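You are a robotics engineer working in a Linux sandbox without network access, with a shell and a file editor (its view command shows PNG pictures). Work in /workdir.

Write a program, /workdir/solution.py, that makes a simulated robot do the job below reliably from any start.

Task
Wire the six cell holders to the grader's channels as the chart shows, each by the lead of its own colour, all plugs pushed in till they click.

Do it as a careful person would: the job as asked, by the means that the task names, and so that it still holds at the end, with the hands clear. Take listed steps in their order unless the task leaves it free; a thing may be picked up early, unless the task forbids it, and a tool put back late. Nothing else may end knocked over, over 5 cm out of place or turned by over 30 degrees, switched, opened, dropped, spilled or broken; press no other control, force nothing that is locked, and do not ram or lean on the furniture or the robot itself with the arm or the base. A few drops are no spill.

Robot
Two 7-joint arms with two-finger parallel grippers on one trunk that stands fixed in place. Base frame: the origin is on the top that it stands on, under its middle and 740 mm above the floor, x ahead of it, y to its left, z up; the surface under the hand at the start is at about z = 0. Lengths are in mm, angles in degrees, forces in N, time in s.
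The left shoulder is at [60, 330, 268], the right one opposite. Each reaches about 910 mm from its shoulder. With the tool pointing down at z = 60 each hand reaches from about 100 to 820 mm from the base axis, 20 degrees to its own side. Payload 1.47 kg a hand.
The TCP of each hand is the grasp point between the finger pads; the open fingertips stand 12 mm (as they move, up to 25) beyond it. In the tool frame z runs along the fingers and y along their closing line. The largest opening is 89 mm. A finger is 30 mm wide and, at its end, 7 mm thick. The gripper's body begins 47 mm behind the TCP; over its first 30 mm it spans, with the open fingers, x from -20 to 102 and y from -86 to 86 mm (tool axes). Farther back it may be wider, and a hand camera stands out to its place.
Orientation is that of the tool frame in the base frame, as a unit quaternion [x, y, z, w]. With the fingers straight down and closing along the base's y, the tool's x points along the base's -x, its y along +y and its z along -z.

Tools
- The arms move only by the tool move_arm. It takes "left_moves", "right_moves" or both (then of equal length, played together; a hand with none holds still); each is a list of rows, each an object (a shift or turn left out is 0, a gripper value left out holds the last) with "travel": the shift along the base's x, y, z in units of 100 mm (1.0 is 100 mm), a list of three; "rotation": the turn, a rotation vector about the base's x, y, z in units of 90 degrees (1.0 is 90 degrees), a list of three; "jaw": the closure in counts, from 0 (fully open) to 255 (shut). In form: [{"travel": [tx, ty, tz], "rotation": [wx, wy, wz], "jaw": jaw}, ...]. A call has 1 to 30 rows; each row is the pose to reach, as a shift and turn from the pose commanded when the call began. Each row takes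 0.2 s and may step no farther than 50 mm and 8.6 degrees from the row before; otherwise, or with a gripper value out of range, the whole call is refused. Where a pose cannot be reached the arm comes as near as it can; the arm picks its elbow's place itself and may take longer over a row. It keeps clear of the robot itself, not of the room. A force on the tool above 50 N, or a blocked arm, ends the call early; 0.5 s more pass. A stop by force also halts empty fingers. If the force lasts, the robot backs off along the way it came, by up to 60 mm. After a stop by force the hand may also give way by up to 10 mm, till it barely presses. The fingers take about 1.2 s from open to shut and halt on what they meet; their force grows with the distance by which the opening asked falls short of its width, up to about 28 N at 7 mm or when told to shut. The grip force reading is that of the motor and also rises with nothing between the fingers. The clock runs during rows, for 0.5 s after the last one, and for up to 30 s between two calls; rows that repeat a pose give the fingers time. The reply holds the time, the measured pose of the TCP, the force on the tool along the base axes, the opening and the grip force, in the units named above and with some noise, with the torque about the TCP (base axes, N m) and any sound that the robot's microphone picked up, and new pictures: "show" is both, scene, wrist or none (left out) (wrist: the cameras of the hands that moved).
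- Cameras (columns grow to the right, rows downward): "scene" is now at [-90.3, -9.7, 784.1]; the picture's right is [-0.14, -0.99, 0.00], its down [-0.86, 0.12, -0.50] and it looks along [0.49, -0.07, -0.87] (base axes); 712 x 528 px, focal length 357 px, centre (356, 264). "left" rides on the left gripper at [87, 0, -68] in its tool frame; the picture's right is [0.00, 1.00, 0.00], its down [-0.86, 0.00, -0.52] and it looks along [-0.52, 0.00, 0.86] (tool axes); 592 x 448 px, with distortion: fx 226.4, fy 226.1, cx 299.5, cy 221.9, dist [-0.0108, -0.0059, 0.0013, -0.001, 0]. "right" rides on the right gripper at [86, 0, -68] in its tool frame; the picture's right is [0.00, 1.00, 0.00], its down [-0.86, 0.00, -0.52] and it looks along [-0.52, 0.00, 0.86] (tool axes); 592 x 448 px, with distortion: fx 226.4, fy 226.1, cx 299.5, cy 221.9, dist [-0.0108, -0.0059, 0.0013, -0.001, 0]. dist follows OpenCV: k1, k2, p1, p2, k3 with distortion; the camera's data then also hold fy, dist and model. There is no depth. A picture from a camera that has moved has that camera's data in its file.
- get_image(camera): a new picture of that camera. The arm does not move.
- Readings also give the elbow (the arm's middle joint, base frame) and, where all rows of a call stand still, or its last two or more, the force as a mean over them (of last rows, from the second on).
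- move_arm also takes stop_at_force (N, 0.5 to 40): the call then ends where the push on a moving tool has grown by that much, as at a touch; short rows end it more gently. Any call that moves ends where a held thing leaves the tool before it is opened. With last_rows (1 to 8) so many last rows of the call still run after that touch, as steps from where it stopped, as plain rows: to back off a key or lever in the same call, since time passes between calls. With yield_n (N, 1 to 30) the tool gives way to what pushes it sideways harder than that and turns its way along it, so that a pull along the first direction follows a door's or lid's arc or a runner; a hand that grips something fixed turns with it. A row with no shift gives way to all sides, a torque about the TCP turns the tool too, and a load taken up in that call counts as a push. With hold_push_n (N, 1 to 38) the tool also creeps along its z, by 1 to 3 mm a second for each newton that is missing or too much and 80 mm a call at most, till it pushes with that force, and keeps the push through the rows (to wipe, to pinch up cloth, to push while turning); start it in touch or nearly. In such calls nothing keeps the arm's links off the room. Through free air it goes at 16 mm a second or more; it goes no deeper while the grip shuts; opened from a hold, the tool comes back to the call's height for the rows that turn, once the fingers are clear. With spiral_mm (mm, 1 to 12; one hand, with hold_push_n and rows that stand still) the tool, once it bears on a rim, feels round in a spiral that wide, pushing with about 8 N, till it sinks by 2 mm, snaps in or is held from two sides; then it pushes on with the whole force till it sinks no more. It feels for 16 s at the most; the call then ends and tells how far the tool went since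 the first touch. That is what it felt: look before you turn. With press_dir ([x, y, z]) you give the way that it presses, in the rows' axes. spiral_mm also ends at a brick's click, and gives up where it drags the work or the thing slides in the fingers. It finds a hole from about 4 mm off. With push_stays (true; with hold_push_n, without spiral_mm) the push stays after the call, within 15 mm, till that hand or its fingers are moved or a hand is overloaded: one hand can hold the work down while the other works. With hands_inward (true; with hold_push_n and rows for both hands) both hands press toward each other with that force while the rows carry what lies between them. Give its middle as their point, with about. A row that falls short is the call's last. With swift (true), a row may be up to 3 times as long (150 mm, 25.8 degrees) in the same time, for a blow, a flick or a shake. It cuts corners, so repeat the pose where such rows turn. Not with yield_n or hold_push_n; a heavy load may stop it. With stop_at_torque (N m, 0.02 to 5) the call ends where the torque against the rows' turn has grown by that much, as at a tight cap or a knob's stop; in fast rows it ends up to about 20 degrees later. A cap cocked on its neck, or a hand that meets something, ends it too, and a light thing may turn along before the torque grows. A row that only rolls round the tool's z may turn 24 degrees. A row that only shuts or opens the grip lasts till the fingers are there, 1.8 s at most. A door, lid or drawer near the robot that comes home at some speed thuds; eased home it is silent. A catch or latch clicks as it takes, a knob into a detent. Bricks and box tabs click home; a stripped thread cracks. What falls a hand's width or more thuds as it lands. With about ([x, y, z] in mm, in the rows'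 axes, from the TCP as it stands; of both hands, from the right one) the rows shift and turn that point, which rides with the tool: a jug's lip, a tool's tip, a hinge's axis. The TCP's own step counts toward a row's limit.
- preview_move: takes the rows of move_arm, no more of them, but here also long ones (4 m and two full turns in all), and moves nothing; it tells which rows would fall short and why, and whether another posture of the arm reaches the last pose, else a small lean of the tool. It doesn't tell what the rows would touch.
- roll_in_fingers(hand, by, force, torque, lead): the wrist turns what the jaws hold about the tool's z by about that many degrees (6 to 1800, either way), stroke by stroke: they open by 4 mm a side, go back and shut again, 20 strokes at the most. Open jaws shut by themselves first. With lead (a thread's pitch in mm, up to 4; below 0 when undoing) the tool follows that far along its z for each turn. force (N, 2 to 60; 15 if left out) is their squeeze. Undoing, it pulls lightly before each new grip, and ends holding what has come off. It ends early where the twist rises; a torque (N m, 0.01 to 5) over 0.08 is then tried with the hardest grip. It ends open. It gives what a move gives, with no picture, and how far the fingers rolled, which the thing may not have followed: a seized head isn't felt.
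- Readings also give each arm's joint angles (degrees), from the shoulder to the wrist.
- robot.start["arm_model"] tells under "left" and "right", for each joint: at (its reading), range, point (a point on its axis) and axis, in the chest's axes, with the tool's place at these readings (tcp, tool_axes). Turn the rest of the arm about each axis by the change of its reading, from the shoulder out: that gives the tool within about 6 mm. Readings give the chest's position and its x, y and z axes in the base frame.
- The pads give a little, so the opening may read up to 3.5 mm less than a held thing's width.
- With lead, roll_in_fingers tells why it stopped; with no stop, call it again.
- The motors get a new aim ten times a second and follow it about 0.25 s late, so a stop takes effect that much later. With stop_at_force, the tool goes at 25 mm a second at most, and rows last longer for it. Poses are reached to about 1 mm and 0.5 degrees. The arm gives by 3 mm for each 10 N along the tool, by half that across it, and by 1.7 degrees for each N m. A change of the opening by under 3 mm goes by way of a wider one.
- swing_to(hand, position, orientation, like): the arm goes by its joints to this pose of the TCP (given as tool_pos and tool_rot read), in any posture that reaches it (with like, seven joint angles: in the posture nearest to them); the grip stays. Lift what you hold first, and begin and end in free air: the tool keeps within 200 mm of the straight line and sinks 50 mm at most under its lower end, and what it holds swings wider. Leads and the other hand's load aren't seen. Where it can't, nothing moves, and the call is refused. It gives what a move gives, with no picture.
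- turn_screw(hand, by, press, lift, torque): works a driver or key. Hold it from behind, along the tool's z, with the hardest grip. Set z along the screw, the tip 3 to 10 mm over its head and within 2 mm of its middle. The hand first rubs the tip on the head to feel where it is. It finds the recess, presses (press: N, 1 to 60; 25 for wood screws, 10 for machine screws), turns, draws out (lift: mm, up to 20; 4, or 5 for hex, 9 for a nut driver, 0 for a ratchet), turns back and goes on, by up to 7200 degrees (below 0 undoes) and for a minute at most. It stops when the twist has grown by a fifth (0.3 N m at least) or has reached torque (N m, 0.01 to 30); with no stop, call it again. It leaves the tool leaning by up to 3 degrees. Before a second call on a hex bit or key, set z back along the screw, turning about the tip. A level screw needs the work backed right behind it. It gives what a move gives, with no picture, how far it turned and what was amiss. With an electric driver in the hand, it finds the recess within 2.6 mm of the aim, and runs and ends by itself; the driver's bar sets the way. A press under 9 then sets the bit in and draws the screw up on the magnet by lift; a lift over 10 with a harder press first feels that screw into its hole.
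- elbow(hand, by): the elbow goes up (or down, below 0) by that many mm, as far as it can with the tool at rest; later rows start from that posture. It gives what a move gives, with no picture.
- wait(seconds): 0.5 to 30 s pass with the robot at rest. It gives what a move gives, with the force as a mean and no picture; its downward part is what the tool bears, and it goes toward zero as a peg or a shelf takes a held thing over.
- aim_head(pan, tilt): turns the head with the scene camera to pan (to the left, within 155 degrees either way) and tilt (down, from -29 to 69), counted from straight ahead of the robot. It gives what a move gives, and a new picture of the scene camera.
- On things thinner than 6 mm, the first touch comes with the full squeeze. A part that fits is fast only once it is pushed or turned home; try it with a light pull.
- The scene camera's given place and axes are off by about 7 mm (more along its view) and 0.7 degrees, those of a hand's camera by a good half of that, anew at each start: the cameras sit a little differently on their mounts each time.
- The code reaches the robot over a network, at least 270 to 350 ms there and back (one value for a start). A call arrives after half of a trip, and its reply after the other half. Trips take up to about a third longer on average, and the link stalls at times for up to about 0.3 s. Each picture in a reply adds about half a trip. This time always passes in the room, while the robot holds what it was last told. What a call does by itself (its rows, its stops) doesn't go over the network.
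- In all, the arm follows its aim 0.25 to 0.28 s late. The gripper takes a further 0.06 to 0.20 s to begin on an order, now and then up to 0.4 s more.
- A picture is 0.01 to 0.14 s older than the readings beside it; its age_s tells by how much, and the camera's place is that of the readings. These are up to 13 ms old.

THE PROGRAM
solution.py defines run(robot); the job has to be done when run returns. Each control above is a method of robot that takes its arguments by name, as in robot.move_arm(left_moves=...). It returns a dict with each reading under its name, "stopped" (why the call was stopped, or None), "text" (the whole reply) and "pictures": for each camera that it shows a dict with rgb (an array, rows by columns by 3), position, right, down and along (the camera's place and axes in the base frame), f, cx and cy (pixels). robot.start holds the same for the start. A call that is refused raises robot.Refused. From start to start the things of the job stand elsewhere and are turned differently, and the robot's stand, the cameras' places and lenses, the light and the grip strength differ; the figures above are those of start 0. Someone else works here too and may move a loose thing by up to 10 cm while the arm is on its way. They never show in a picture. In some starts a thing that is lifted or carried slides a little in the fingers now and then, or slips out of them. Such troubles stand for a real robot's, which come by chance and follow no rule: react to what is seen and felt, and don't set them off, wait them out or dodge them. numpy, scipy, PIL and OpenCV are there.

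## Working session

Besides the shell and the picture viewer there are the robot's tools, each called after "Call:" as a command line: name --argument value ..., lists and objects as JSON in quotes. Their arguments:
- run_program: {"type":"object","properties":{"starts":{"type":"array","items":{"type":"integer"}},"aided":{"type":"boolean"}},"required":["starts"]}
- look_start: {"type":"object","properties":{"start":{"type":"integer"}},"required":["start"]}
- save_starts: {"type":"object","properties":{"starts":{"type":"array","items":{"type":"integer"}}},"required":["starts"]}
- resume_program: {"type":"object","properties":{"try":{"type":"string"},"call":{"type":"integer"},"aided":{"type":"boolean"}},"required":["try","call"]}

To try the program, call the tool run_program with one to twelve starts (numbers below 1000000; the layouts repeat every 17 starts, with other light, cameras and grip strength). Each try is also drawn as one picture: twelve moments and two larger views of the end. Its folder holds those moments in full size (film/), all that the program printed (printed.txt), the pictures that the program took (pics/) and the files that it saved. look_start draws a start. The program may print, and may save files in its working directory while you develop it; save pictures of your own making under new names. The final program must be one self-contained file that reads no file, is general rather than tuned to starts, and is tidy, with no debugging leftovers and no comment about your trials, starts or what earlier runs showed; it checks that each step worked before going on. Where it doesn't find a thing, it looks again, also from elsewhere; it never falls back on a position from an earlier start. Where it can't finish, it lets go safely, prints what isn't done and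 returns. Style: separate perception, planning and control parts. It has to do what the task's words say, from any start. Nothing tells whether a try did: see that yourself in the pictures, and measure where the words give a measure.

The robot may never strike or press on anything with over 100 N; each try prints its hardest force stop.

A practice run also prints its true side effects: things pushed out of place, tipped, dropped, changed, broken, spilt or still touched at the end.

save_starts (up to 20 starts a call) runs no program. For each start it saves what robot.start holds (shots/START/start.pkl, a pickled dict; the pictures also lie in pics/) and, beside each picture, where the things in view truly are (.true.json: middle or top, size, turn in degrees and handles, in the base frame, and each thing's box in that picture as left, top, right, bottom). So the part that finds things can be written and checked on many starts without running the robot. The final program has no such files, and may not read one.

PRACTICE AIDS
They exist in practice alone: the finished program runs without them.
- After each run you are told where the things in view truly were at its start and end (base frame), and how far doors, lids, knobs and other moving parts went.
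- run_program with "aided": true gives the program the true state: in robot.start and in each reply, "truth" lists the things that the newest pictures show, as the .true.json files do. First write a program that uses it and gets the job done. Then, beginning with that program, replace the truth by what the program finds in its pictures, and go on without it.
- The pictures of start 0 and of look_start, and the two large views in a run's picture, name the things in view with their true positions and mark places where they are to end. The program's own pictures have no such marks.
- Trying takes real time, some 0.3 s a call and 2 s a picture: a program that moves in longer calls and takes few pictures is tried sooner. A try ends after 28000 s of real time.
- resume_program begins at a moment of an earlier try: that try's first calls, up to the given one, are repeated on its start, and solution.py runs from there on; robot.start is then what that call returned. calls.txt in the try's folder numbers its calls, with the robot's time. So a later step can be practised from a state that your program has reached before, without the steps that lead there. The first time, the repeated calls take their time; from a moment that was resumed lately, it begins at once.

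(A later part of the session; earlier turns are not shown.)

Call:
run_program --starts '[0]' --aided true

```text
start 0: the program ran to its end; ended at 32 s after 14 calls; force stops 0; side effects: none; picture: runs/003_start0/film.png
truly, at the start (base frame, mm): red lead middle [374.0, 93.0, 3.0]; red plug middle [319.0, -47.0, 7.0], turned 90.0 degrees; red plug middle [358.0, -56.0, 7.0], turned 74.0 degrees; white lead middle [295.0, -369.0, 3.0]; white plug middle [303.0, -219.0, 7.0], turned 101.0 degrees; white plug middle [342.0, -226.0, 7.0], turned 47.0 degrees; blue lead middle [249.0, 168.0, 3.0]; blue plug middle [171.0, 39.0, 7.0], turned 90.0 degrees; blue plug middle [208.0, 24.0, 7.0], turned 94.0 degrees; yellow lead middle [387.0, -288.0, 3.0]; yellow plug middle [376.0, -139.0, 7.0], turned 86.0 degrees; yellow plug middle [416.0, -141.0, 7.0], turned 41.0 degrees; green lead middle [235.0, 170.0, 4.0]; green plug middle [273.0, 28.0, 7.0], turned -65.0 degrees; green plug middle [311.0, 40.0, 7.0], turned 54.0 degrees; purple lead middle [261.0, -199.0, 3.0]
truly, at the end (base frame, mm): red lead middle [374.0, 93.0, 3.0]; red plug middle [319.0, -47.0, 7.0], turned 90.0 degrees; red plug middle [358.0, -56.0, 7.0], turned 74.0 degrees; white lead middle [295.0, -369.0, 3.0]; white plug middle [303.0, -219.0, 7.0], turned 101.0 degrees; white plug middle [342.0, -226.0, 7.0], turned 47.0 degrees; blue lead middle [249.0, 168.0, 3.0]; blue plug middle [171.0, 39.0, 7.0], turned 90.0 degrees; blue plug middle [208.0, 24.0, 7.0], turned 94.0 degrees; yellow lead middle [387.0, -288.0, 3.0]; yellow plug middle [376.0, -139.0, 7.0], turned 86.0 degrees; yellow plug middle [416.0, -141.0, 7.0], turned 41.0 degrees; green lead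 middle [235.0, 170.0, 4.0]; green plug middle [273.0, 28.0, 7.0], turned -65.0 degrees; green plug middle [311.0, 40.0, 7.0], turned 54.0 degrees; purple lead middle [261.0, -199.0, 3.0]
orque: [0.01, 0.02, 0.01]
right_width: 89.1
right_finger_force: 0.0
right_joint angles: [48.8, -61.1, -31.8, 135.2, -28.1, 100.4, -153.4]
right_elbow: [-73.2, -522.8, 449.3]
left joints allow a turn about the tool's z of: [40.0, -320.0]
chest position: [-0.1, 0.0, 267.9]
chest axes: [[1.0, 0.0, 0.0], [0.0, 1.0, 0.0], [0.0, 0.0, 1.0]]
head pan, tilt: [-7.9, 60.3]
dict_keys(['stopped', 'text', 'clock', 'left_tool_pos', 'left_tool_rot', 'left_force', 'left_ft_torque', 'left_width', 'left_finger_force', 'left_joint angles', 'left_elbow', 'right_tool_pos', 'right_tool_rot', 'right_force', 'right_ft_torque', 'right_width', 'right_finger_force', 'right_joint angles', 'right_elbow', "left joints allow a turn about the tool's z of", 'chest position', 'chest axes', 'head pan, tilt', 'truth', 'pictures'])
left -> [390.  20.  90.] got [389.3, 19.4, 89.1] w 88.8 F [0.4, -1.1, 0.8] stop None t 5.6 [67.0, 9.9, -23.8, 130.9, 6.1, 40.3, -141.1]
left -> [ 390. -110.   90.] got [389.3, -109.9, 88.5] w 88.8 F [-0.5, -0.7, -0.3] stop None t 7.4 [71.3, 26.2, -19.9, 107.9, 11.6, 48.0, -134.6]
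left -> [ 400. -110.   60.] got [400.0, -109.5, 58.5] w 88.8 F [-0.1, -0.1, -0.2] stop None t 8.7 [69.0, 30.2, -18.4, 107.2, 13.1, 44.7, -136.5]
left -> [ 400. -110.   60.] got [400.1, -109.6, 58.9] w 0.1 F [-0.3, -0.3, 0.6] stop None t 11.2 [69.0, 30.2, -18.5, 107.2, 13.1, 44.7, -136.5]
left -> [ 400. -270.   60.] got [399.7, -269.8, 60.8] w 18.6 F [0.0, 0.1, -0.3] stop None t 13.1 [68.6, 57.0, -14.8, 59.7, 13.6, 65.0, -125.4]
left -> [400. 180.  60.] got [399.1, 178.3, 59.9] w 36.8 F [0.2, -0.5, 0.5] stop None t 16.6 [54.3, 0.1, -30.2, 149.1, 0.4, 30.8, -156.3]
left -> [380.  20. 100.] got [380.1, 19.2, 100.3] w 88.7 F [0.4, 0.1, -0.4] stop None t 18.8 [60.5, 1.1, -12.1, 144.5, -59.8, 25.4, -78.5]
left -> [320. -47. 100.] got [318.7, -47.9, 100.1] w 88.7 F [0.4, 0.0, 0.5] stop None t 20.6 [66.9, 8.7, -11.3, 129.5, 2.1, 42.0, -125.8]
left -> [320. -47.  50.] got [320.7, -46.7, 47.9] w 88.7 F [0.5, 0.1, 0.1] stop None t 22.1 [65.1, 15.5, -9.6, 131.0, 4.7, 33.8, -127.9]
left -> [ 380. -139.  100.] got [380.5, -139.0, 99.7] w 88.7 F [0.0, -0.4, 0.3] stop None t 25.6 [75.1, 28.7, -22.3, 102.5, 13.7, 51.4, -43.3]
left -> [ 376. -139.   50.] got [374.9, -139.1, 49.9] w 36.4 F [0.3, 0.3, 0.4] stop None t 27.5 [75.6, 33.3, -21.9, 104.8, 17.2, 45.1, -45.3]
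left -> [ 376. -139.  250.] got [374.9, -138.7, 250.0] w 36.4 F [0.6, -0.3, -1.1] stop None t 31.2 [65.2, 17.7, -10.8, 91.0, 3.6, 71.3, -126.2]
```

```bash
cd /workdir; ls -R runs/003_start0; cat runs/003_start0/calls.txt | cut -c1-200; head -40 runs/003_start0/printed.txt
```

```text
runs/003_start0:
calls.txt
film
film.png
log.pkl
pics
printed.txt
solution.py

runs/003_start0/film:
00_0s.png
01_4s.png
02_4s.png
03_9s.png
04_17s.png
05_17s.png
06_22s.png
07_22s.png
08_27s.png
09_31s.png
10_31s.png
11_32s.png

runs/003_start0/pics:
000_left.json
000_left.png
000_right.json
000_right.png
000_scene.json
000_scene.png
002_left.json
002_left.png
002_scene.json
002_scene.png
003_left.json
003_left.png
004_left.json
004_left.png
005_left.json
005_left.png
007_left.json
007_left.png
008_left.json
008_left.png
009_left.json
009_left.png
009_scene.json
009_scene.png
010_left.json
010_left.png
011_left.json
011_left.png
012_left.json
012_left.png
014_left.json
014_left.png
015_left.json
015_left.png
015_scene.json
015_scene.png
016_left.json
016_left.png
016_scene.json
016_scene.png
1 1.9 s move_arm
2 3.6 s move_arm
3 5.6 s move_arm
4 7.4 s move_arm
5 8.7 s move_arm
6 11.2 s move_arm
7 13.1 s move_arm
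8 16.6 s move_arm
9 18.8 s move_arm
10 20.6 s move_arm
11 22.1 s move_arm
12 25.6 s move_arm
13 27.5 s move_arm
14 31.2 s move_arm
['Refused', 'start']
right -> [ 300. -380.  330.] got [300.0, -378.1, 330.9] w 89.1 F [0.2, -0.2, -0.4] stop None t 1.9 [48.8, -61.4, -31.9, 135.3, -28.0, 100.4, -153.4]
left -> [380. 100. 200.] got [380.2, 98.8, 199.3] w 88.8 F [0.7, 0.4, -0.9] stop None t 3.6 [64.6, -13.7, -27.3, 134.7, -7.4, 58.0, -138.1]
clock: 3.6
left_tool_pos: [380.2, 98.8, 199.3]
left_tool_rot: [0.0, 1.0, 0.002, -0.002]
left_force: [0.7, 0.4, -0.9]
left_ft_torque: [0.02, 0.0, 0.0]
left_width: 88.8
left_finger_force: 0.0
left_joint angles: [64.6, -13.7, -27.3, 134.7, -7.4, 58.0, -138.1]
left_elbow: [70.4, 362.6, 562.3]
right_tool_pos: [300.5, -378.3, 331.0]
right_tool_rot: [0.0, 1.0, 0.0, 0.0]
right_force: [0.6, 0.2, -0.3]
right_ft_torque: [0.01, 0.02, 0.01]
right_width: 89.1
right_finger_force: 0.0
right_joint angles: [48.8, -61.1, -31.8, 135.2, -28.1, 100.4, -153.4]
right_elbow: [-73.2, -522.8, 449.3]
left joints allow a turn about the tool's z of: [40.0, -320.0]
chest position: [-0.1, 0.0, 267.9]
chest axes: [[1.0, 0.0, 0.0], [0.0, 1.0, 0.0], [0.0, 0.0, 1.0]]
head pan, tilt: [-7.9, 60.3]
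dict_keys(['stopped', 'text', 'clock', 'left_tool_pos', 'left_tool_rot', 'left_force', 'left_ft_torque', 'left_width', 'left_finger_force', 'left_joint angles', 'left_elbow', 'right_tool_pos', 'right_tool_rot', 'right_force', 'right_ft_torque', 'right_width', 'right_finger_force', 'right_joint angles', 'right_elbow', "left joints allow a turn about the tool's z of", 'chest position', 'chest axes', 'head pan, tilt', 'truth', 'pictures'])
left -> [390.  20.  90.] got [389.3, 19.4, 89.1] w 88.8 F [0.4, -1.1, 0.8] stop None t 5.6 [67.0, 9.9, -23.8, 130.9, 6.1, 40.3, -141.1]
left -> [ 390. -110.   90.] got [389.3, -109.9, 88.5] w 88.8 F [-0.5, -0.7, -0.3] stop None t 7.4 [71.3, 26.2, -19.9, 107.9, 11.6, 48.0, -134.6]
left -> [ 400. -110.   60.] got [400.0, -109.5, 58.5] w 88.8 F [-0.1, -0.1, -0.2] stop None t 8.7 [69.0, 30.2, -18.4, 107.2, 13.1, 44.7, -136.5]
left -> [ 400. -110.   60.] got [400.1, -109.6, 58.9] w 0.1 F [-0.3, -0.3, 0.6] stop None t 11.2 [69.0, 30.2, -18.5, 107.2, 13.1, 44.7, -136.5]
left -> [ 400. -270.   60.] got [399.7, -269.8, 60.8] w 18.6 F [0.0, 0.1, -0.3] stop None t 13.1 [68.6, 57.0, -14.8, 59.7, 13.6, 65.0, -125.4]
left -> [400. 180.  60.] got [399.1, 178.3, 59.9] w 36.8 F [0.2, -0.5, 0.5] stop None t 16.6 [54.3, 0.1, -30.2, 149.1, 0.4, 30.8, -156.3]
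left -> [380.  20. 100.] got [380.1, 19.2, 100.3] w 88.7 F [0.4, 0.1, -0.4] stop None t 18.8 [60.5, 1.1, -12.1, 144.5, -59.8, 25.4, -78.5]
left -> [320. -47. 100.] got [318.7, -47.9, 100.1] w 88.7 F [0.4, 0.0, 0.5] stop None t 20.6 [66.9, 8.7, -11.3, 129.5, 2.1, 42.0, -125.8]
left -> [320. -47.  50.] got [320.7, -46.7, 47.9] w 88.7 F [0.5, 0.1, 0.1] stop None t 22.1 [65.1, 15.5, -9.6, 131.0, 4.7, 33.8, -127.9]
left -> [ 380. -139.  100.] got [380.5, -139.0, 99.7] w 88.7 F [0.0, -0.4, 0.3] stop None t 25.6 [75.1, 28.7, -22.3, 102.5, 13.7, 51.4, -43.3]
left -> [ 376. -139.   50.] got [374.9, -139.1, 49.9] w 36.4 F [0.3, 0.3, 0.4] stop None t 27.5 [75.6, 33.3, -21.9, 104.8, 17.2, 45.1, -45.3]
left -> [ 376. -139.  250.] got [374.9, -138.7, 250.0] w 36.4 F [0.6, -0.3, -1.1] stop None t 31.2 [65.2, 17.7, -10.8, 91.0, 3.6, 71.3, -126.2]
```

View /workdir/runs/003_start0/film.png

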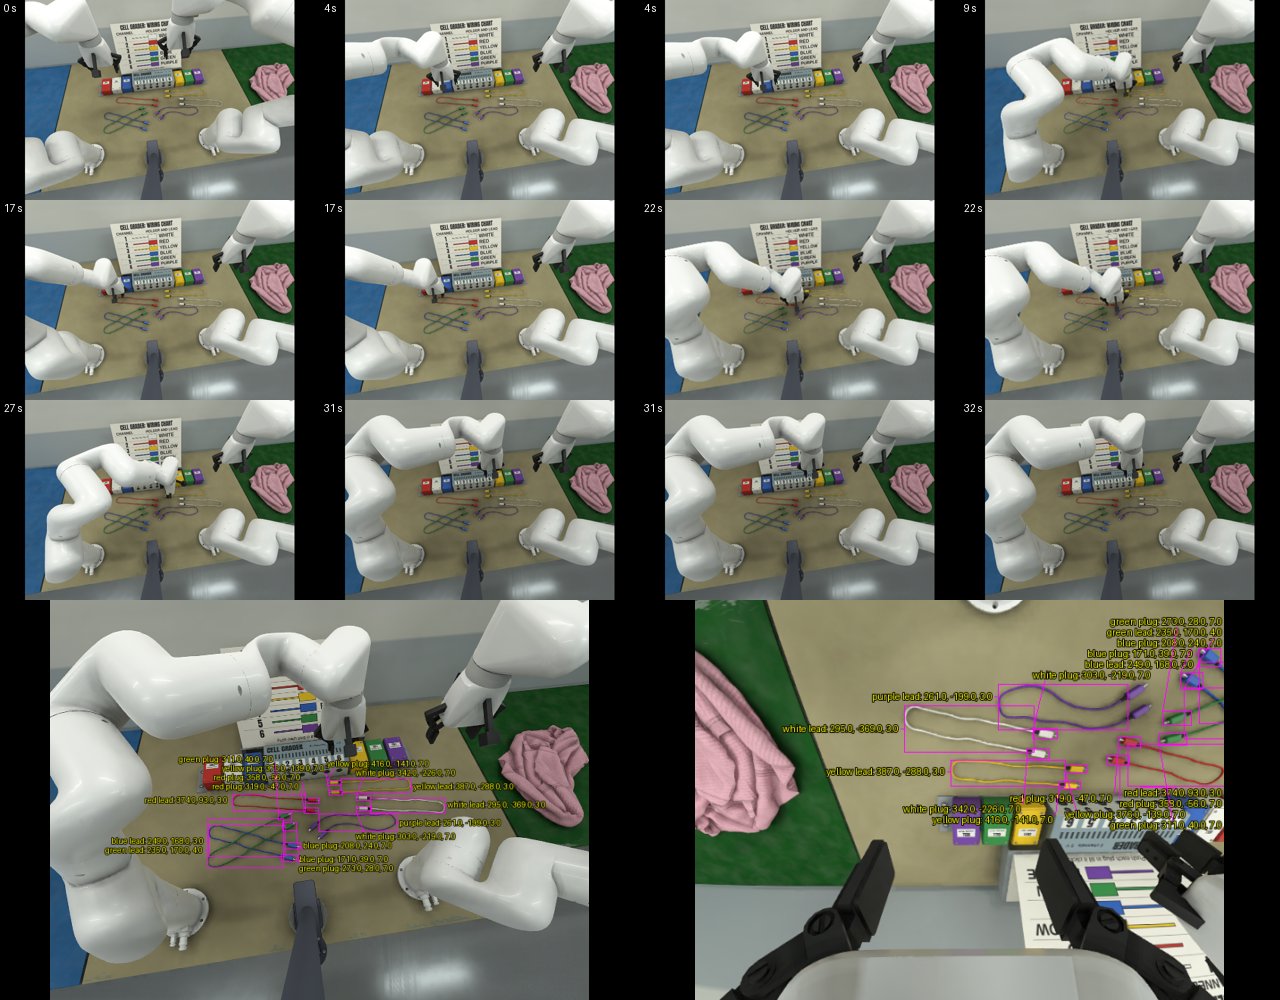

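```bash
cd /workdir; cat > tmp/grid.py <<'E'
import cv2, numpy as np, sys
out=sys.argv[1]; cols=int(sys.argv[2]); sc=float(sys.argv[3]); fs=sys.argv[4:]
ims=[]
for f in fs:
    im=cv2.imread(f)
    if 'left' in f or 'right' in f: im=im[::-1,::-1].copy()
    im=cv2.resize(im,(int(592*sc),int(448*sc)),interpolation=cv2.INTER_CUBIC if sc>1 else cv2.INTER_AREA)
    cv2.putText(im,f.split('/')[-1][:-4],(5,18),0,0.6,(0,0,255),2)
    ims.append(im)
while len(ims)%cols: ims.append(np.zeros_like(ims[0]))
cv2.imwrite(out,np.vstack([np.hstack(ims[i:i+cols]) for i in range(0,len(ims),cols)]))
E
P=runs/003_start0/pics; python3 tmp/grid.py tmp/a.png 2 1.3 $P/003_left.png $P/005_left.png $P/007_left.png $P/008_left.png;  python3 tmp/grid.py tmp/b.png 2 1.3 $P/009_left.png $P/010_left.png $P/012_left.png $P/015_left.png
```

```text
(no output)
```

View /workdir/tmp/a.png

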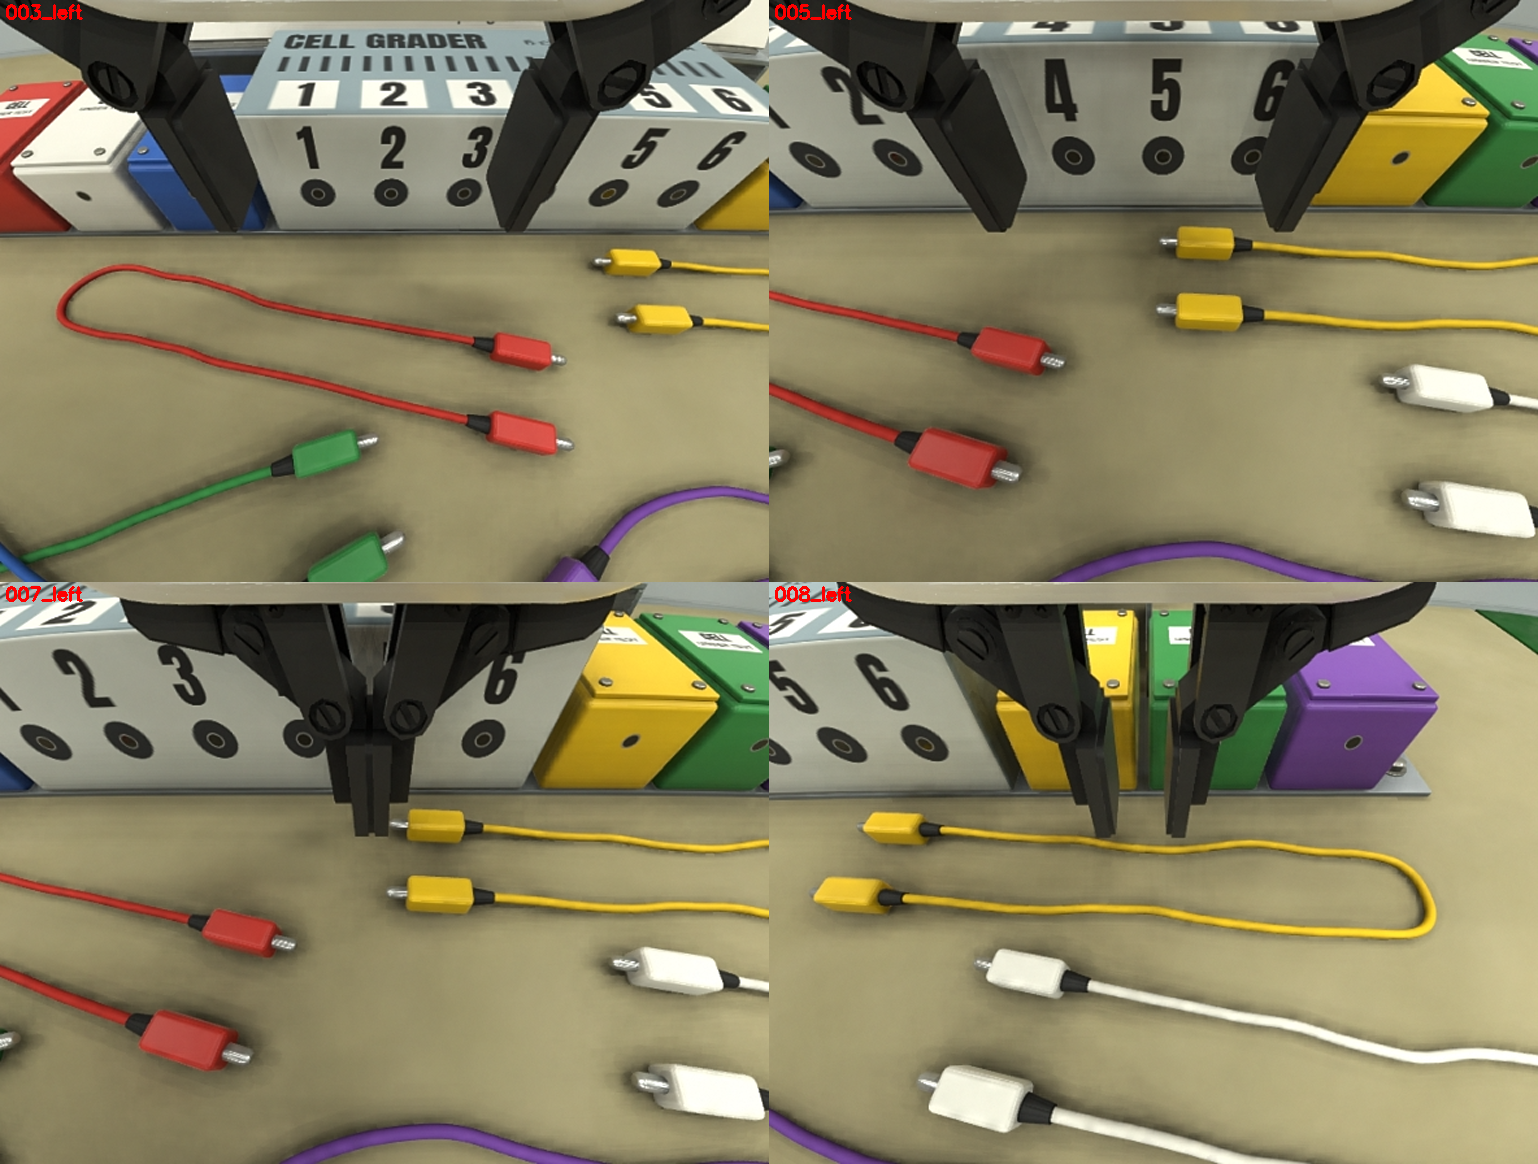

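View /workdir/tmp/b.png

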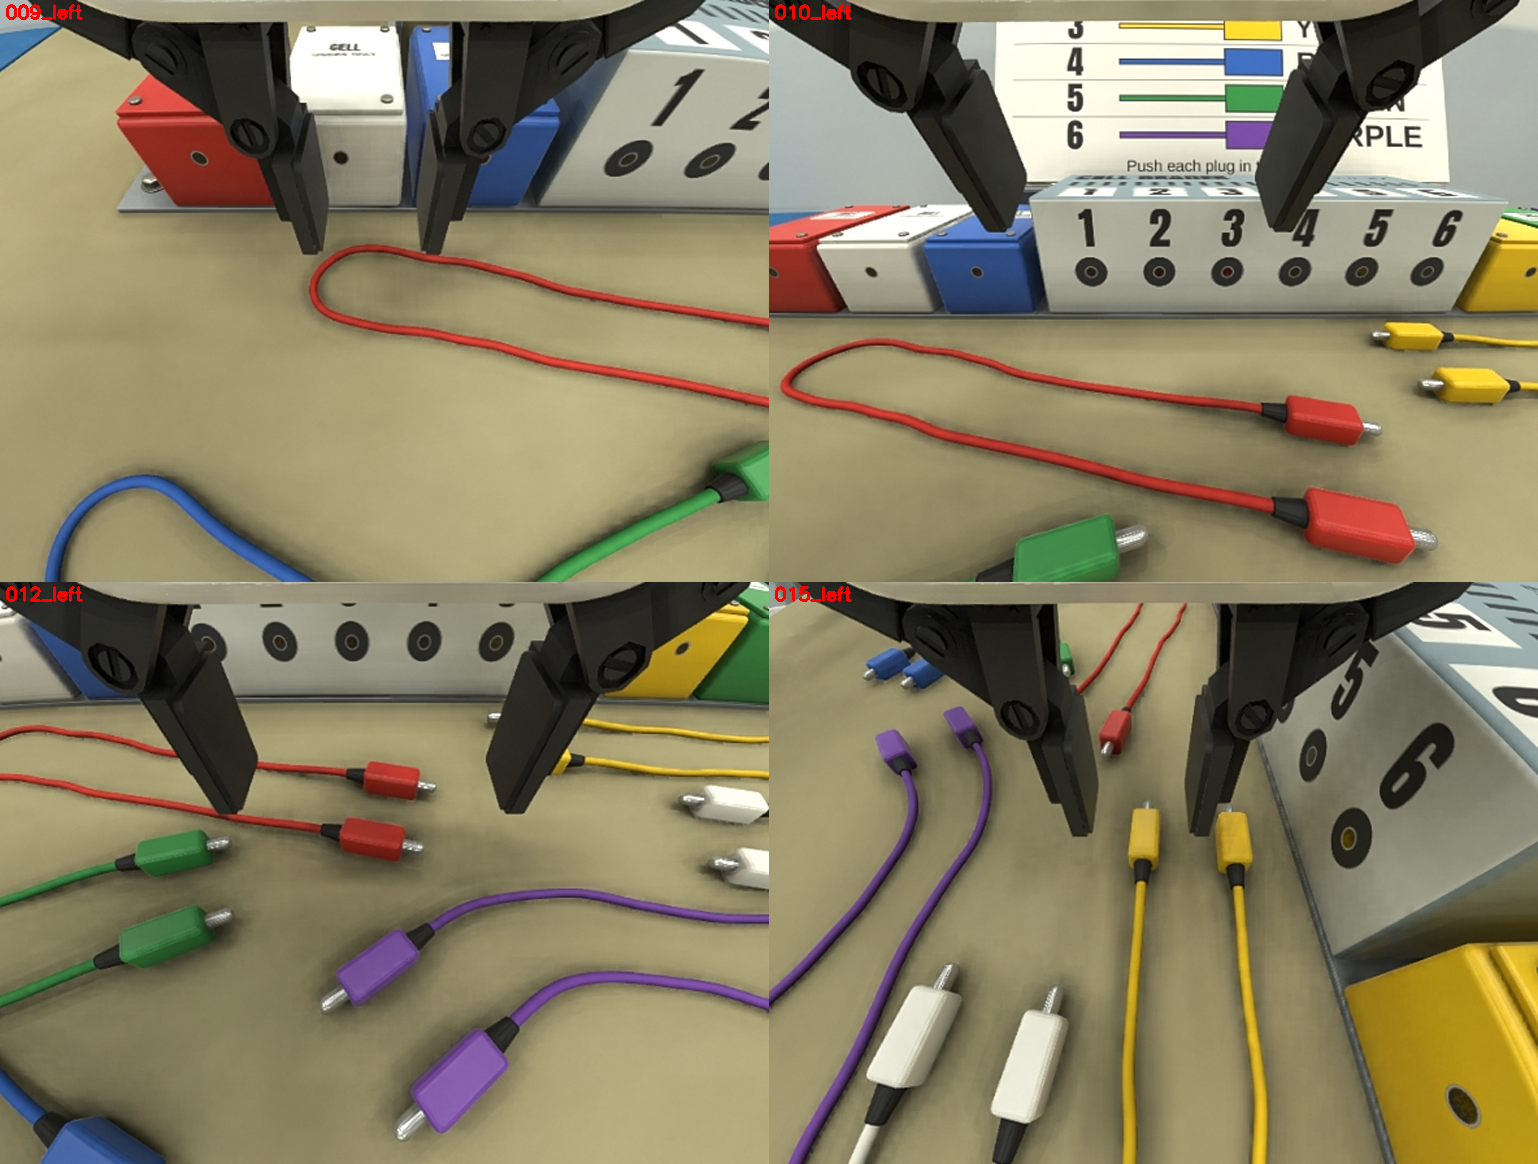

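```bash
cd /workdir; cat > tmp/cam.py <<'E'
import numpy as np, cv2, json
class Cam:
    def __init__(s,d,rgb=None):
        s.p=np.array(d['position'],float); s.R=np.array([d['right'],d['down'],d['along']],float).T
        u,_,vt=np.linalg.svd(s.R); s.R=u@vt
        s.K=np.array([[d['f'],0,d['cx']],[0,d.get('fy',d['f']),d['cy']],[0,0,1.]]); s.D=np.array(d.get('dist',[0]*5),float)
        s.rgb=rgb if rgb is not None else d.get('rgb')
    def proj(s,P):
        P=np.asarray(P,float); q=(P.reshape(-1,3)-s.p)@s.R
        x,y=q[:,0]/q[:,2],q[:,1]/q[:,2]; r=x*x+y*y; k1,k2,p1,p2,k3=s.D
        g=1+r*(k1+r*(k2+r*k3))
        xd=x*g+2*p1*x*y+p2*(r+2*x*x); yd=y*g+p1*(r+2*y*y)+2*p2*x*y
        return np.stack([xd*s.K[0,0]+s.K[0,2],yd*s.K[1,1]+s.K[1,2]],-1).reshape(P.shape[:-1]+(2,))
    def ray(s,uv):
        n=cv2.undistortPoints(np.array(uv,float).reshape(-1,1,2),s.K,s.D).reshape(-1,2)
        d=np.c_[n,np.ones(len(n))]@s.R.T
        return d/np.linalg.norm(d,axis=1,keepdims=True)
    def onz(s,uv,z):
        d=s.ray(uv); return s.p+d*((z-s.p[2])/d[:,2:3])
    def onx(s,uv,x):
        d=s.ray(uv); return s.p+d*((x-s.p[0])/d[:,0:1])
    def warp(s,o,u,v,w,h,res):
        a,b=np.meshgrid(np.arange(int(w/res))*res,np.arange(int(h/res))*res)
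        P=np.array(o)+a[...,None]*np.array(u)+b[...,None]*np.array(v)
        m=s.proj(P).astype(np.float32)
        return cv2.remap(s.rgb,m[...,0],m[...,1],cv2.INTER_CUBIC)
def load(f):
    return Cam(json.load(open(f+'.json')),cv2.imread(f+'.png')[...,::-1].copy())
def tri(obs):
    A=np.zeros((3,3));b=np.zeros(3)
    for c,uv in obs:
        d=c.ray(uv)[0]; M=np.eye(3)-np.outer(d,d); A+=M; b+=M@c.p
    P=np.linalg.solve(A,b)
    return P,[np.round(c.proj(P)-uv,1).tolist() for c,uv in obs]
def save(f,rgb): cv2.imwrite(f,np.ascontiguousarray(rgb[...,::-1]))
E
cat > tmp/t1.py <<'E'
import sys; sys.path.insert(0,'tmp')
from cam import *
P='runs/003_start0/pics/'
C={i:load(P+'%03d_left'%i) for i in (2,3,4,5,7,8,9,10,11,12,14,15)}
def g(i,x,y):
    x=x%769; y=y%582
    return (C[i],np.array([591-((x+.5)/1.3-.5),447-((y+.5)/1.3-.5)]))
print('1',tri([g(3,317,192),g(9,628,158),g(10,1091,271)]))
print('2',tri([g(3,391,192),g(5,815,159),g(10,1159,271),g(12,280,640),g(9,710,160)]))
print('3',tri([g(3,464,192),g(5,897,157),g(10,1227,271),g(12,352,640)]))
print('5',tri([g(3,609,192),g(5,1163,155),g(10,1361,271),g(12,497,640),g(8,842,744),g(15,1312,755)]))
print('6',tri([g(3,678,193),g(7,484,739),g(10,1427,271),g(8,924,742),g(15,1351,838)]))
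print('y',tri([g(5,1401,157),g(12,682,648),g(10,1530,271),g(15,1464,1105)]))
print('w',tri([g(3,83,195),g(9,341,157),g(10,871,272)]))
print('r',tri([g(9,199,158),g(10,774,272)]))
print('g',tri([g(5,1529,162),g(7,762,744)]))
print('top left grader',tri([g(3,234,113),g(10,1029,201)])) 
rows=[]
for i in (3,4,9,10,8):
    rows.append(C[i].warp([466,290,100],[0,-1,0],[0,0,-1],660,110,0.45))
save('tmp/a.png',np.vstack(rows))
E
python3 tmp/t1.py
```

```text
1 (array([443.60151457,  55.40259633,  38.58951655]), [[-0.7, -0.6], [1.1, -1.5], [0.3, 1.7]])
2 (array([428.7521622 ,  16.59672245,  47.82276569]), [[5.6, -4.3], [-34.7, -2.3], [5.5, 4.7], [13.2, 5.5], [-20.2, -3.6]])
3 (array([413.16249636, -23.88073963,  56.11783551]), [[-2.5, -10.8], [-20.1, -7.4], [-2.6, 6.8], [15.0, 11.3]])
5 (array([ 444.00416149, -117.56806669,   38.64927258]), [[0.5, -0.3], [-0.5, -1.6], [0.6, 1.7], [-0.6, -0.6], [-2.6, -1.0], [0.1, 3.0]])
6 (array([ 444.11562502, -161.29661886,   38.47082913]), [[-0.4, -0.2], [-0.4, -0.8], [0.7, 1.5], [-4.0, -1.4], [2.1, 4.0]])
y (array([ 446.8109875 , -236.91533228,   36.58094159]), [[-0.6, -1.3], [-2.1, -0.4], [2.1, 0.5], [-1.5, 3.1]])
w (array([441.99108897, 196.7568871 ,  38.88744208]), [[-0.9, -0.9], [0.6, -2.0], [-0.2, 2.2]])
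r (array([443.24021994, 266.82657199,  37.59920602]), [[0.1, -2.1], [-0.6, 1.4]])
g (array([292.70411054, -77.77296111, 141.27982952]), [[-0.1, -0.6], [0.1, 0.6]])
top left grader (array([455.69629674,  91.71481747,  78.38968904]), [[-0.3, -0.0], [0.2, 0.0]])
```

```bash
cd /workdir; cat > tmp/t2.py <<'E'
import sys; sys.path.insert(0,'tmp')
from cam import *
P='runs/003_start0/pics/'
C={i:load(P+'%03d_left'%i) for i in (2,3,4,5,7,8,9,10,11,12,14,15)}
rows=[]
for i in (3,4,9,10,8):
    rows.append(C[i].warp([445,330,100],[0,-1,0],[0,0,-1],760,110,0.5))
save('tmp/a.png',np.vstack(rows))
ims=[cv2.resize(C[5].rgb[::-1,::-1][90:150,270:350],None,fx=8,fy=8,interpolation=cv2.INTER_CUBIC),cv2.resize(C[8].rgb[::-1,::-1][90:150,410:490],None,fx=8,fy=8,interpolation=cv2.INTER_CUBIC)]
ims2=[cv2.resize(C[15].rgb[::-1,::-1][170:230,410:490],None,fx=8,fy=8,interpolation=cv2.INTER_CUBIC),cv2.resize(C[15].rgb[::-1,::-1][370:430,495:575],None,fx=8,fy=8,interpolation=cv2.INTER_CUBIC)]
save('tmp/b.png',np.vstack([np.hstack(ims),np.hstack(ims2)]))
E
python3 tmp/t2.py
```

```text
(no output)
```

View /workdir/tmp/a.png

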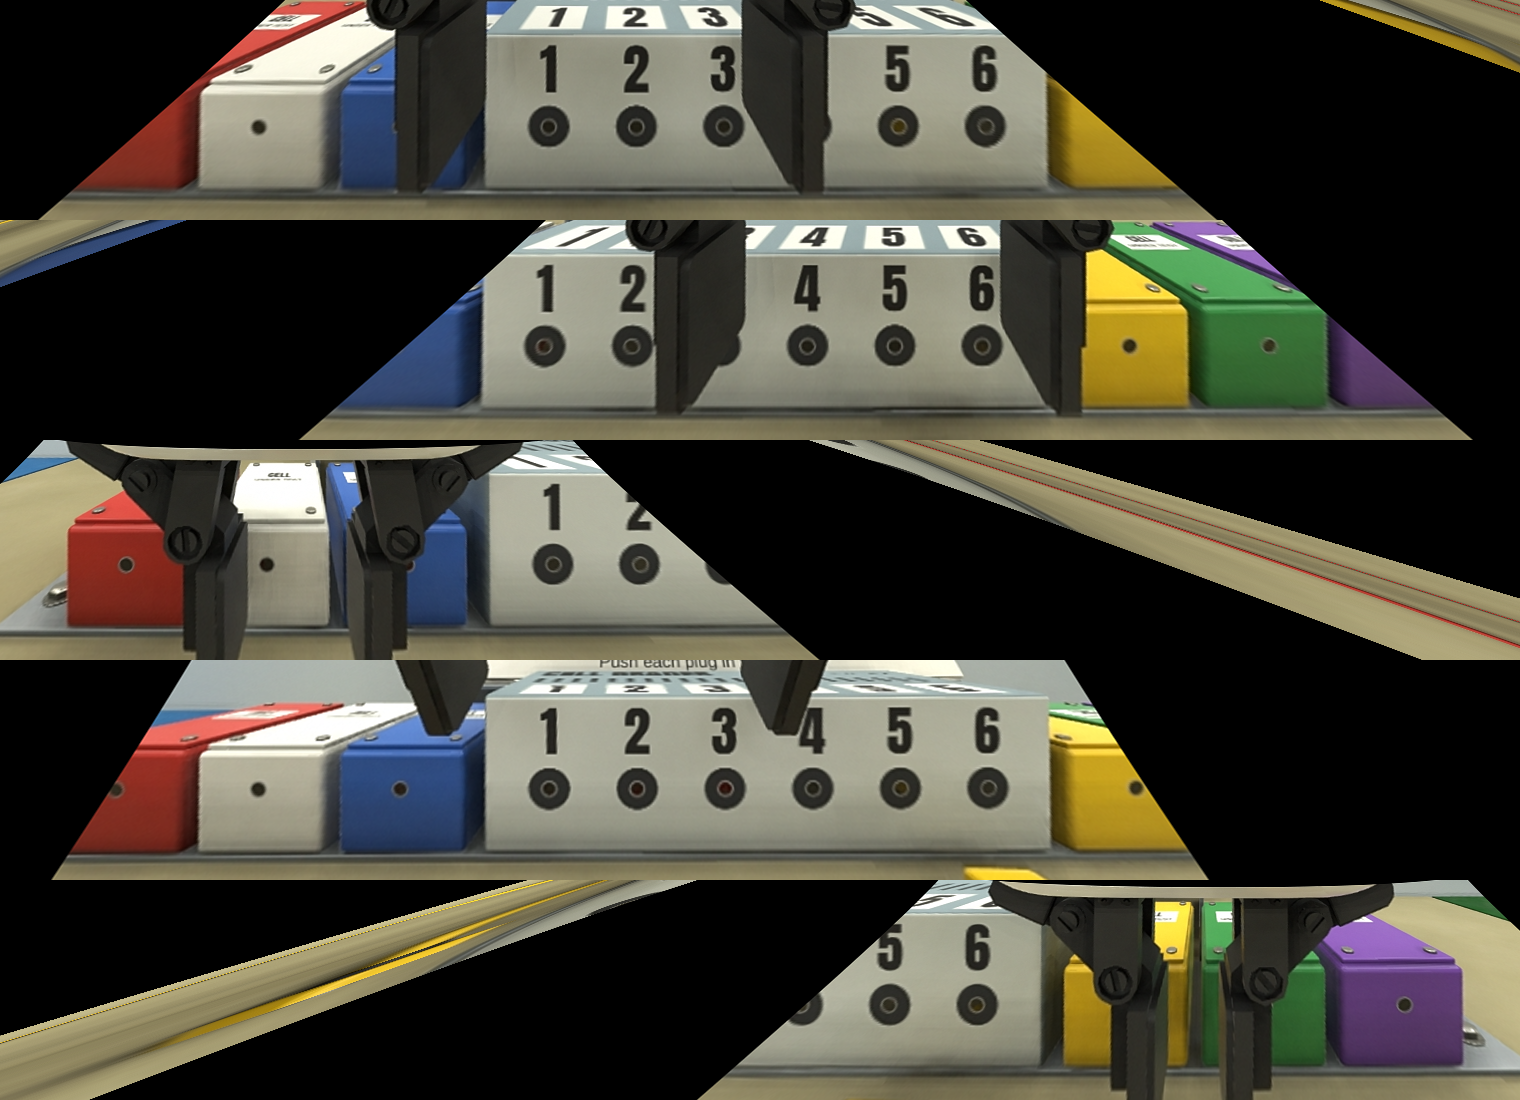

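View /workdir/tmp/b.png

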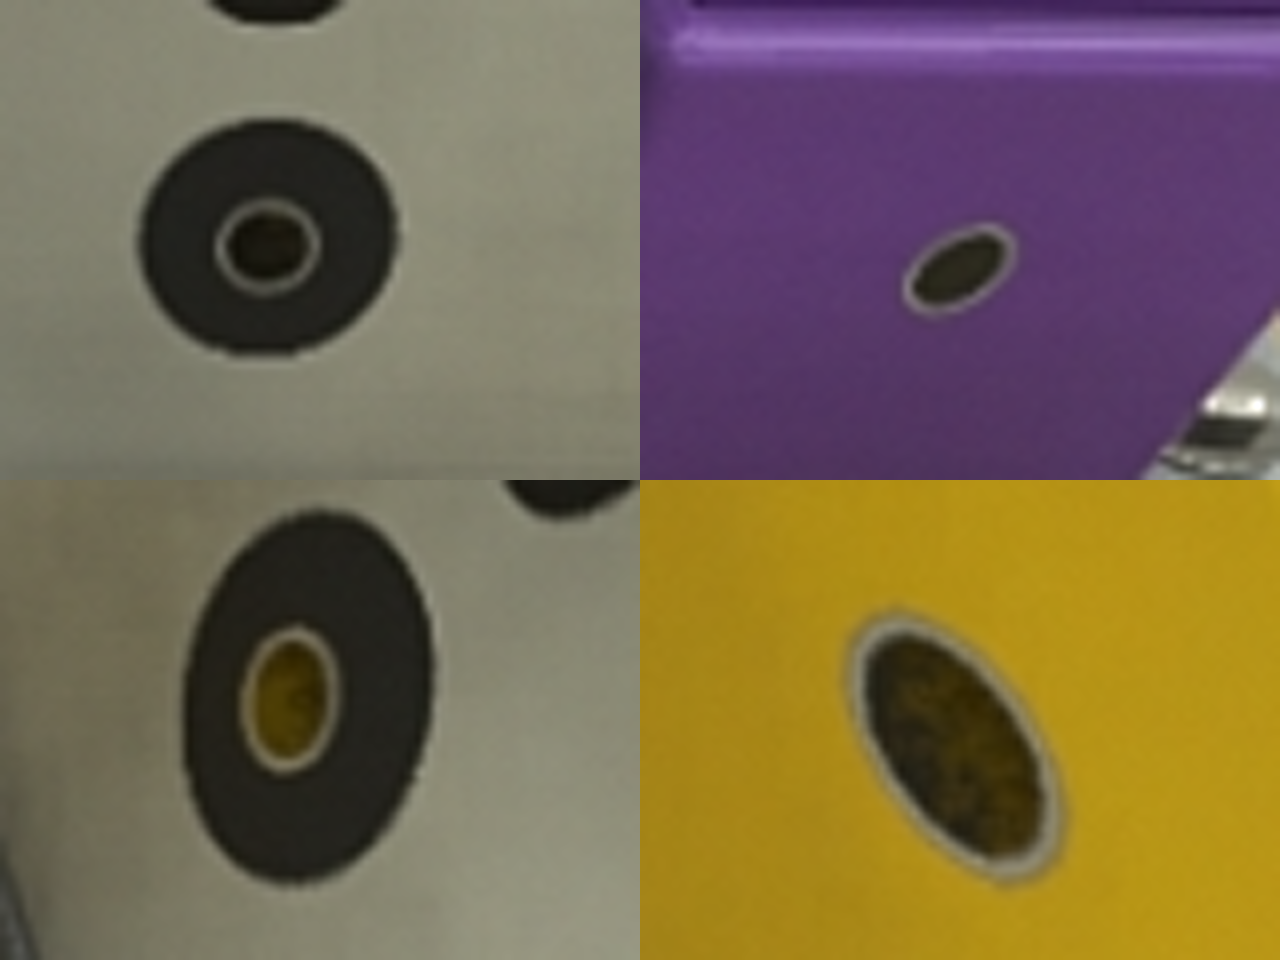

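```bash
cd /workdir; cat > tmp/t3.py <<'E'
import sys; sys.path.insert(0,'tmp')
from cam import *
import copy
from scipy.optimize import least_squares
from scipy.spatial.transform import Rotation as Rot
P='runs/003_start0/pics/'
C={i:load(P+'%03d_left'%i) for i in (2,3,4,5,7,8,9,10,11,12,14,15,16)}
off=np.array([325,255,185,110,66,22,-22,-66,-110,-185,-255,-325.])
def S(c,yaw):
    return np.array(c)+off[:,None]*np.array([-np.sin(yaw),np.cos(yaw),0])
def find(c,P,big,rng=8):
    res=0.25; r=10 if big else 3.3; h=r+(3 if big else 3)
    n=int((h+rng)/res); m=int(h/res)
    uv=c.proj(P)
    if not(15<uv[0]<577 and 15<uv[1]<420) or (P-c.p)@c.R[:,2]<20: return None
    im=c.warp(P+[0,n*res,n*res],[0,-1,0],[0,0,-1],(2*n+1.01)*res,(2*n+1.01)*res,res).astype(np.float32).max(2)
    a=np.arange(-m,m+1)*res; rr=np.hypot(*np.meshgrid(a,a))
    T=cv2.GaussianBlur(np.clip((rr-r)/res+.5,0,1).astype(np.float32),(0,0),0.5/res)
    sc=cv2.matchTemplate(im,T,cv2.TM_CCOEFF_NORMED)
    j,i=np.unravel_index(sc.argmax(),sc.shape)
    if sc.max()<0.85 or min(i,j)==0 or max(i,j)==len(sc)-1: return None
    dx=(sc[j,i-1]-sc[j,i+1])/(2*(sc[j,i-1]-2*sc[j,i]+sc[j,i+1])); dy=(sc[j-1,i]-sc[j+1,i])/(2*(sc[j-1,i]-2*sc[j,i]+sc[j+1,i]))
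    return c.proj(P+np.array([0,-(i+dx+m-n)*res,-(j+dy+m-n)*res])),sc.max()
def corr(c,x):
    d=copy.copy(c); d.p=c.p+c.R@x[:3]; d.R=c.R@Rot.from_rotvec(x[3:6]/100).as_matrix()
    if len(x)>6:
        d.K=c.K.copy(); d.K[0,0]*=1+x[6]/100; d.K[1,1]*=1+x[6]/100; d.K[0,2]+=x[7]; d.K[1,2]+=x[8]
    return d
for nint in (6,9):
  x=np.zeros(nint); Pts=S([445,-54,37],0)
  for it in range(3):
    obs=[]
    for i,c in C.items():
        for k in range(12):
            f=find(corr(c,x),Pts[k],3<=k<9,8 if it==0 else 3)
            if f: obs.append((i,k,f[0],f[1]))
    def res(v):
        Q=v[nint:].reshape(12,3); cc={i:corr(c,v[:nint]) for i,c in C.items()}
        return np.r_[np.concatenate([cc[i].proj(Q[k])-uv for i,k,uv,_ in obs]),(Q-Pts).ravel()*0.01]
    r=least_squares(res,np.r_[x,Pts.ravel()],loss='soft_l1',f_scale=0.3)
    x=r.x[:nint]; Pts=r.x[nint:].reshape(12,3)
    e=r.fun[:2*len(obs)].reshape(-1,2)
    print(len(obs),np.round(x,2),'rms',e.std(),np.median(abs(e)))
  print(np.round(Pts,2),np.round(np.diff(Pts[:,1]),2))
  for i in C: print(i,[(k,*np.round(e[n],2).tolist()) for n,(j,k,_,s) in enumerate(obs) if j==i])
E
python3 tmp/t3.py
```

```text
81 [-2.64 -1.6   4.54 -1.16 -0.17  0.16] rms 0.23041166311122943 0.10218543557147086
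80 [-2.66 -1.62  4.57 -1.16 -0.16  0.15] rms 0.22208110761721397 0.099358673301424
80 [-2.65 -1.62  4.57 -1.16 -0.17  0.15] rms 0.2218513260889875 0.09679665827147232
[[ 444.71  262.44   36.19]
 [ 444.84  193.51   36.12]
 [ 444.85  124.31   36.16]
 [ 445.42   52.03   35.93]
 [ 445.45    9.07   35.92]
 [ 445.46  -33.98   35.83]
 [ 445.46  -77.13   35.91]
 [ 445.37 -120.12   35.91]
 [ 445.28 -163.07   35.94]
 [ 444.64 -235.33   36.17]
 [ 444.42 -303.95   36.44]
 [ 444.68 -373.4    36.1 ]] [-68.94 -69.2  -72.28 -42.95 -43.05 -43.15 -43.   -42.95 -72.26 -68.61
 -69.45]
2 [(0, 0.09, 0.0), (1, 0.09, -0.05), (2, -0.03, 0.06), (3, 0.14, 0.06), (4, 0.18, 0.07), (5, 0.2, 0.01), (6, 0.05, 0.01), (7, 0.1, -0.07), (8, 0.12, -0.14), (9, -0.04, -0.17)]
3 [(1, -0.33, 0.38), (3, -0.21, 0.43), (4, -0.06, 0.46), (5, -0.22, 0.45), (7, -0.09, 0.43), (8, -0.11, 0.41)]
4 [(3, 0.05, 0.08), (6, 0.01, 0.03), (7, 0.1, -0.04), (8, -0.13, 0.0), (9, 0.18, 0.0), (10, -0.05, 0.12)]
5 [(3, -0.05, -0.28), (4, -0.04, -0.34), (6, -0.1, -0.37), (7, 0.02, -0.43), (9, 0.19, -0.41)]
7 [(3, -0.08, -0.15), (4, -0.05, -0.21), (5, -0.09, -0.3), (8, 0.09, -0.27), (9, 0.01, -0.26)]
8 [(7, -0.14, 0.04), (8, 0.06, 0.0), (11, 0.12, -0.01)]
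9 [(0, -0.05, -0.0), (1, -0.06, -0.01), (3, -0.06, 0.09), (4, -0.06, 0.11)]
10 [(1, 0.39, 0.03), (2, 0.09, 0.15), (3, 0.3, 0.06), (4, 0.4, 0.02), (5, 0.35, -0.06), (6, 0.2, 0.0), (7, 0.1, -0.04), (8, 0.05, -0.1)]
11 [(1, -0.02, -0.21), (2, -0.09, -0.18), (4, 0.16, -0.18), (5, 0.18, -0.27), (6, 0.17, -0.19), (7, 0.17, -0.23), (9, 0.16, -0.2), (10, 0.11, -0.06)]
12 [(4, -0.54, 0.55), (5, -0.51, 0.34), (6, -0.55, 0.44), (7, -0.48, 0.39), (9, -0.5, 0.55)]
14 [(3, 0.3, 0.0), (4, 0.22, -0.04), (5, 0.15, 0.07), (6, 0.01, 0.14), (7, 0.07, 0.02), (8, 0.2, 0.0), (9, 0.3, 0.07)]
15 [(7, -0.01, 0.06), (8, -0.2, 0.01), (9, -0.97, -0.02)]
16 [(1, 0.05, 0.04), (3, 0.03, 0.09), (4, 0.07, 0.1), (5, 0.08, 0.09), (6, -0.02, 0.1), (7, -0.0, 0.04), (8, -0.05, 0.0), (9, -0.02, -0.16), (10, -0.05, -0.14), (11, -0.45, 0.01)]
81 [-2.79 -1.64  4.34 -1.16 -0.28  0.18  0.12 -0.52 -0.06] rms 0.21508625554028496 0.09204053606634943
80 [-2.8  -1.67  4.36 -1.14 -0.27  0.17  0.11 -0.5  -0.12] rms 0.2085354691295388 0.07483447933866216
80 [-2.8  -1.67  4.36 -1.14 -0.27  0.17  0.12 -0.5  -0.12] rms 0.20876633274380776 0.07699166049812334
[[ 444.79  262.49   36.11]
 [ 445.04  193.56   35.99]
 [ 445.03  124.43   36.04]
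 [ 445.44   51.97   35.91]
 [ 445.42    9.04   35.94]
 [ 445.48  -33.93   35.81]
 [ 445.48  -77.07   35.89]
 [ 445.41 -120.12   35.9 ]
 [ 445.32 -163.11   35.96]
 [ 444.74 -235.47   36.15]
 [ 444.15 -303.62   36.7 ]
 [ 444.67 -373.44   36.14]] [-68.93 -69.13 -72.46 -42.93 -42.97 -43.14 -43.04 -42.99 -72.36 -68.15
 -69.82]
2 [(0, 0.09, 0.0), (1, -0.0, -0.01), (2, -0.08, 0.1), (3, -0.06, 0.04), (4, -0.01, 0.04), (5, 0.12, 0.0), (6, -0.01, 0.01), (7, 0.06, -0.05), (8, 0.06, -0.12), (9, -0.07, -0.1)]
3 [(1, -0.39, 0.45), (3, -0.33, 0.43), (4, -0.16, 0.45), (5, -0.18, 0.42), (7, 0.01, 0.41), (8, -0.02, 0.43)]
4 [(3, 0.08, 0.11), (6, 0.02, 0.03), (7, 0.05, -0.02), (8, -0.21, 0.04), (9, 0.12, 0.02), (10, 0.01, 0.13)]
5 [(3, 0.02, -0.24), (4, 0.04, -0.3), (6, -0.04, -0.39), (7, 0.03, -0.43), (9, 0.25, -0.42)]
7 [(3, -0.02, -0.1), (4, 0.03, -0.16), (5, -0.02, -0.31), (8, 0.08, -0.24), (9, 0.08, -0.26)]
8 [(7, -0.03, 0.11), (8, 0.06, 0.1), (11, 0.13, -0.01)]
9 [(0, -0.04, -0.0), (1, -0.04, -0.03), (3, 0.06, 0.02), (4, 0.07, 0.05)]
10 [(1, 0.31, -0.04), (2, 0.09, 0.07), (3, 0.16, 0.03), (4, 0.28, 0.02), (5, 0.36, -0.09), (6, 0.24, -0.01), (7, 0.16, -0.03), (8, 0.13, -0.06)]
11 [(1, 0.02, -0.14), (2, -0.04, -0.12), (4, 0.08, -0.13), (5, 0.14, -0.26), (6, 0.13, -0.2), (7, 0.09, -0.22), (9, 0.07, -0.21), (10, 0.07, -0.03)]
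12 [(4, -0.58, 0.63), (5, -0.49, 0.33), (6, -0.52, 0.41), (7, -0.49, 0.36), (9, -0.48, 0.48)]
14 [(3, 0.14, -0.04), (4, 0.13, -0.06), (5, 0.06, 0.06), (6, -0.04, 0.15), (7, 0.0, 0.02), (8, 0.15, 0.0), (9, 0.26, 0.02)]
15 [(7, 0.07, -0.01), (8, -0.04, -0.02), (9, -0.56, 0.03)]
16 [(1, 0.13, 0.02), (3, -0.03, 0.03), (4, -0.0, 0.03), (5, 0.02, 0.03), (6, -0.12, 0.06), (7, -0.16, 0.02), (8, -0.25, 0.0), (9, -0.28, -0.13), (10, -0.11, -0.24), (11, -0.63, 0.02)]
```

```bash
cd /workdir; cat > tmp/t4.py <<'E'
import sys; sys.path.insert(0,'tmp')
from cam import *
import copy
from scipy.spatial.transform import Rotation as Rot
P='runs/003_start0/pics/'
def corr(c,x):
    d=copy.copy(c); d.p=c.p+c.R@x[:3]; d.R=c.R@Rot.from_rotvec(x[3:6]/100).as_matrix(); return d
x=np.array([-2.65,-1.62,4.57,-1.16,-0.17,0.15])
C={i:corr(load(P+'%03d_left'%i),x) for i in (2,3,4,5,7,8,9,10,11,12,14,15,16)}
def grid(im,res,step=5):
    im=im.copy()
    for k in range(0,im.shape[1],int(step/res)): im[:6 if k%int(10/res) else 14,k]=255
    for k in range(0,im.shape[0],int(step/res)): im[k,:6 if k%int(10/res) else 14]=255
    return im
rows=[]
for i,c,z in ((5,(319,-47),13),(5,(319,-47),6.5),(15,(303,-219),13),(15,(303,-219),6.5),(7,(376,-139),13),(7,(376,-139),6.5)):
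    rows.append(grid(C[i].warp([c[0]+20,c[1]+35,z],[0,-1,0],[-1,0,0],70.01,40.01,0.1),0.1))
save('tmp/a.png',np.vstack([np.hstack(rows[i:i+2]) for i in (0,2,4)]))
E
python3 tmp/t4.py
```

```text
(no output)
```

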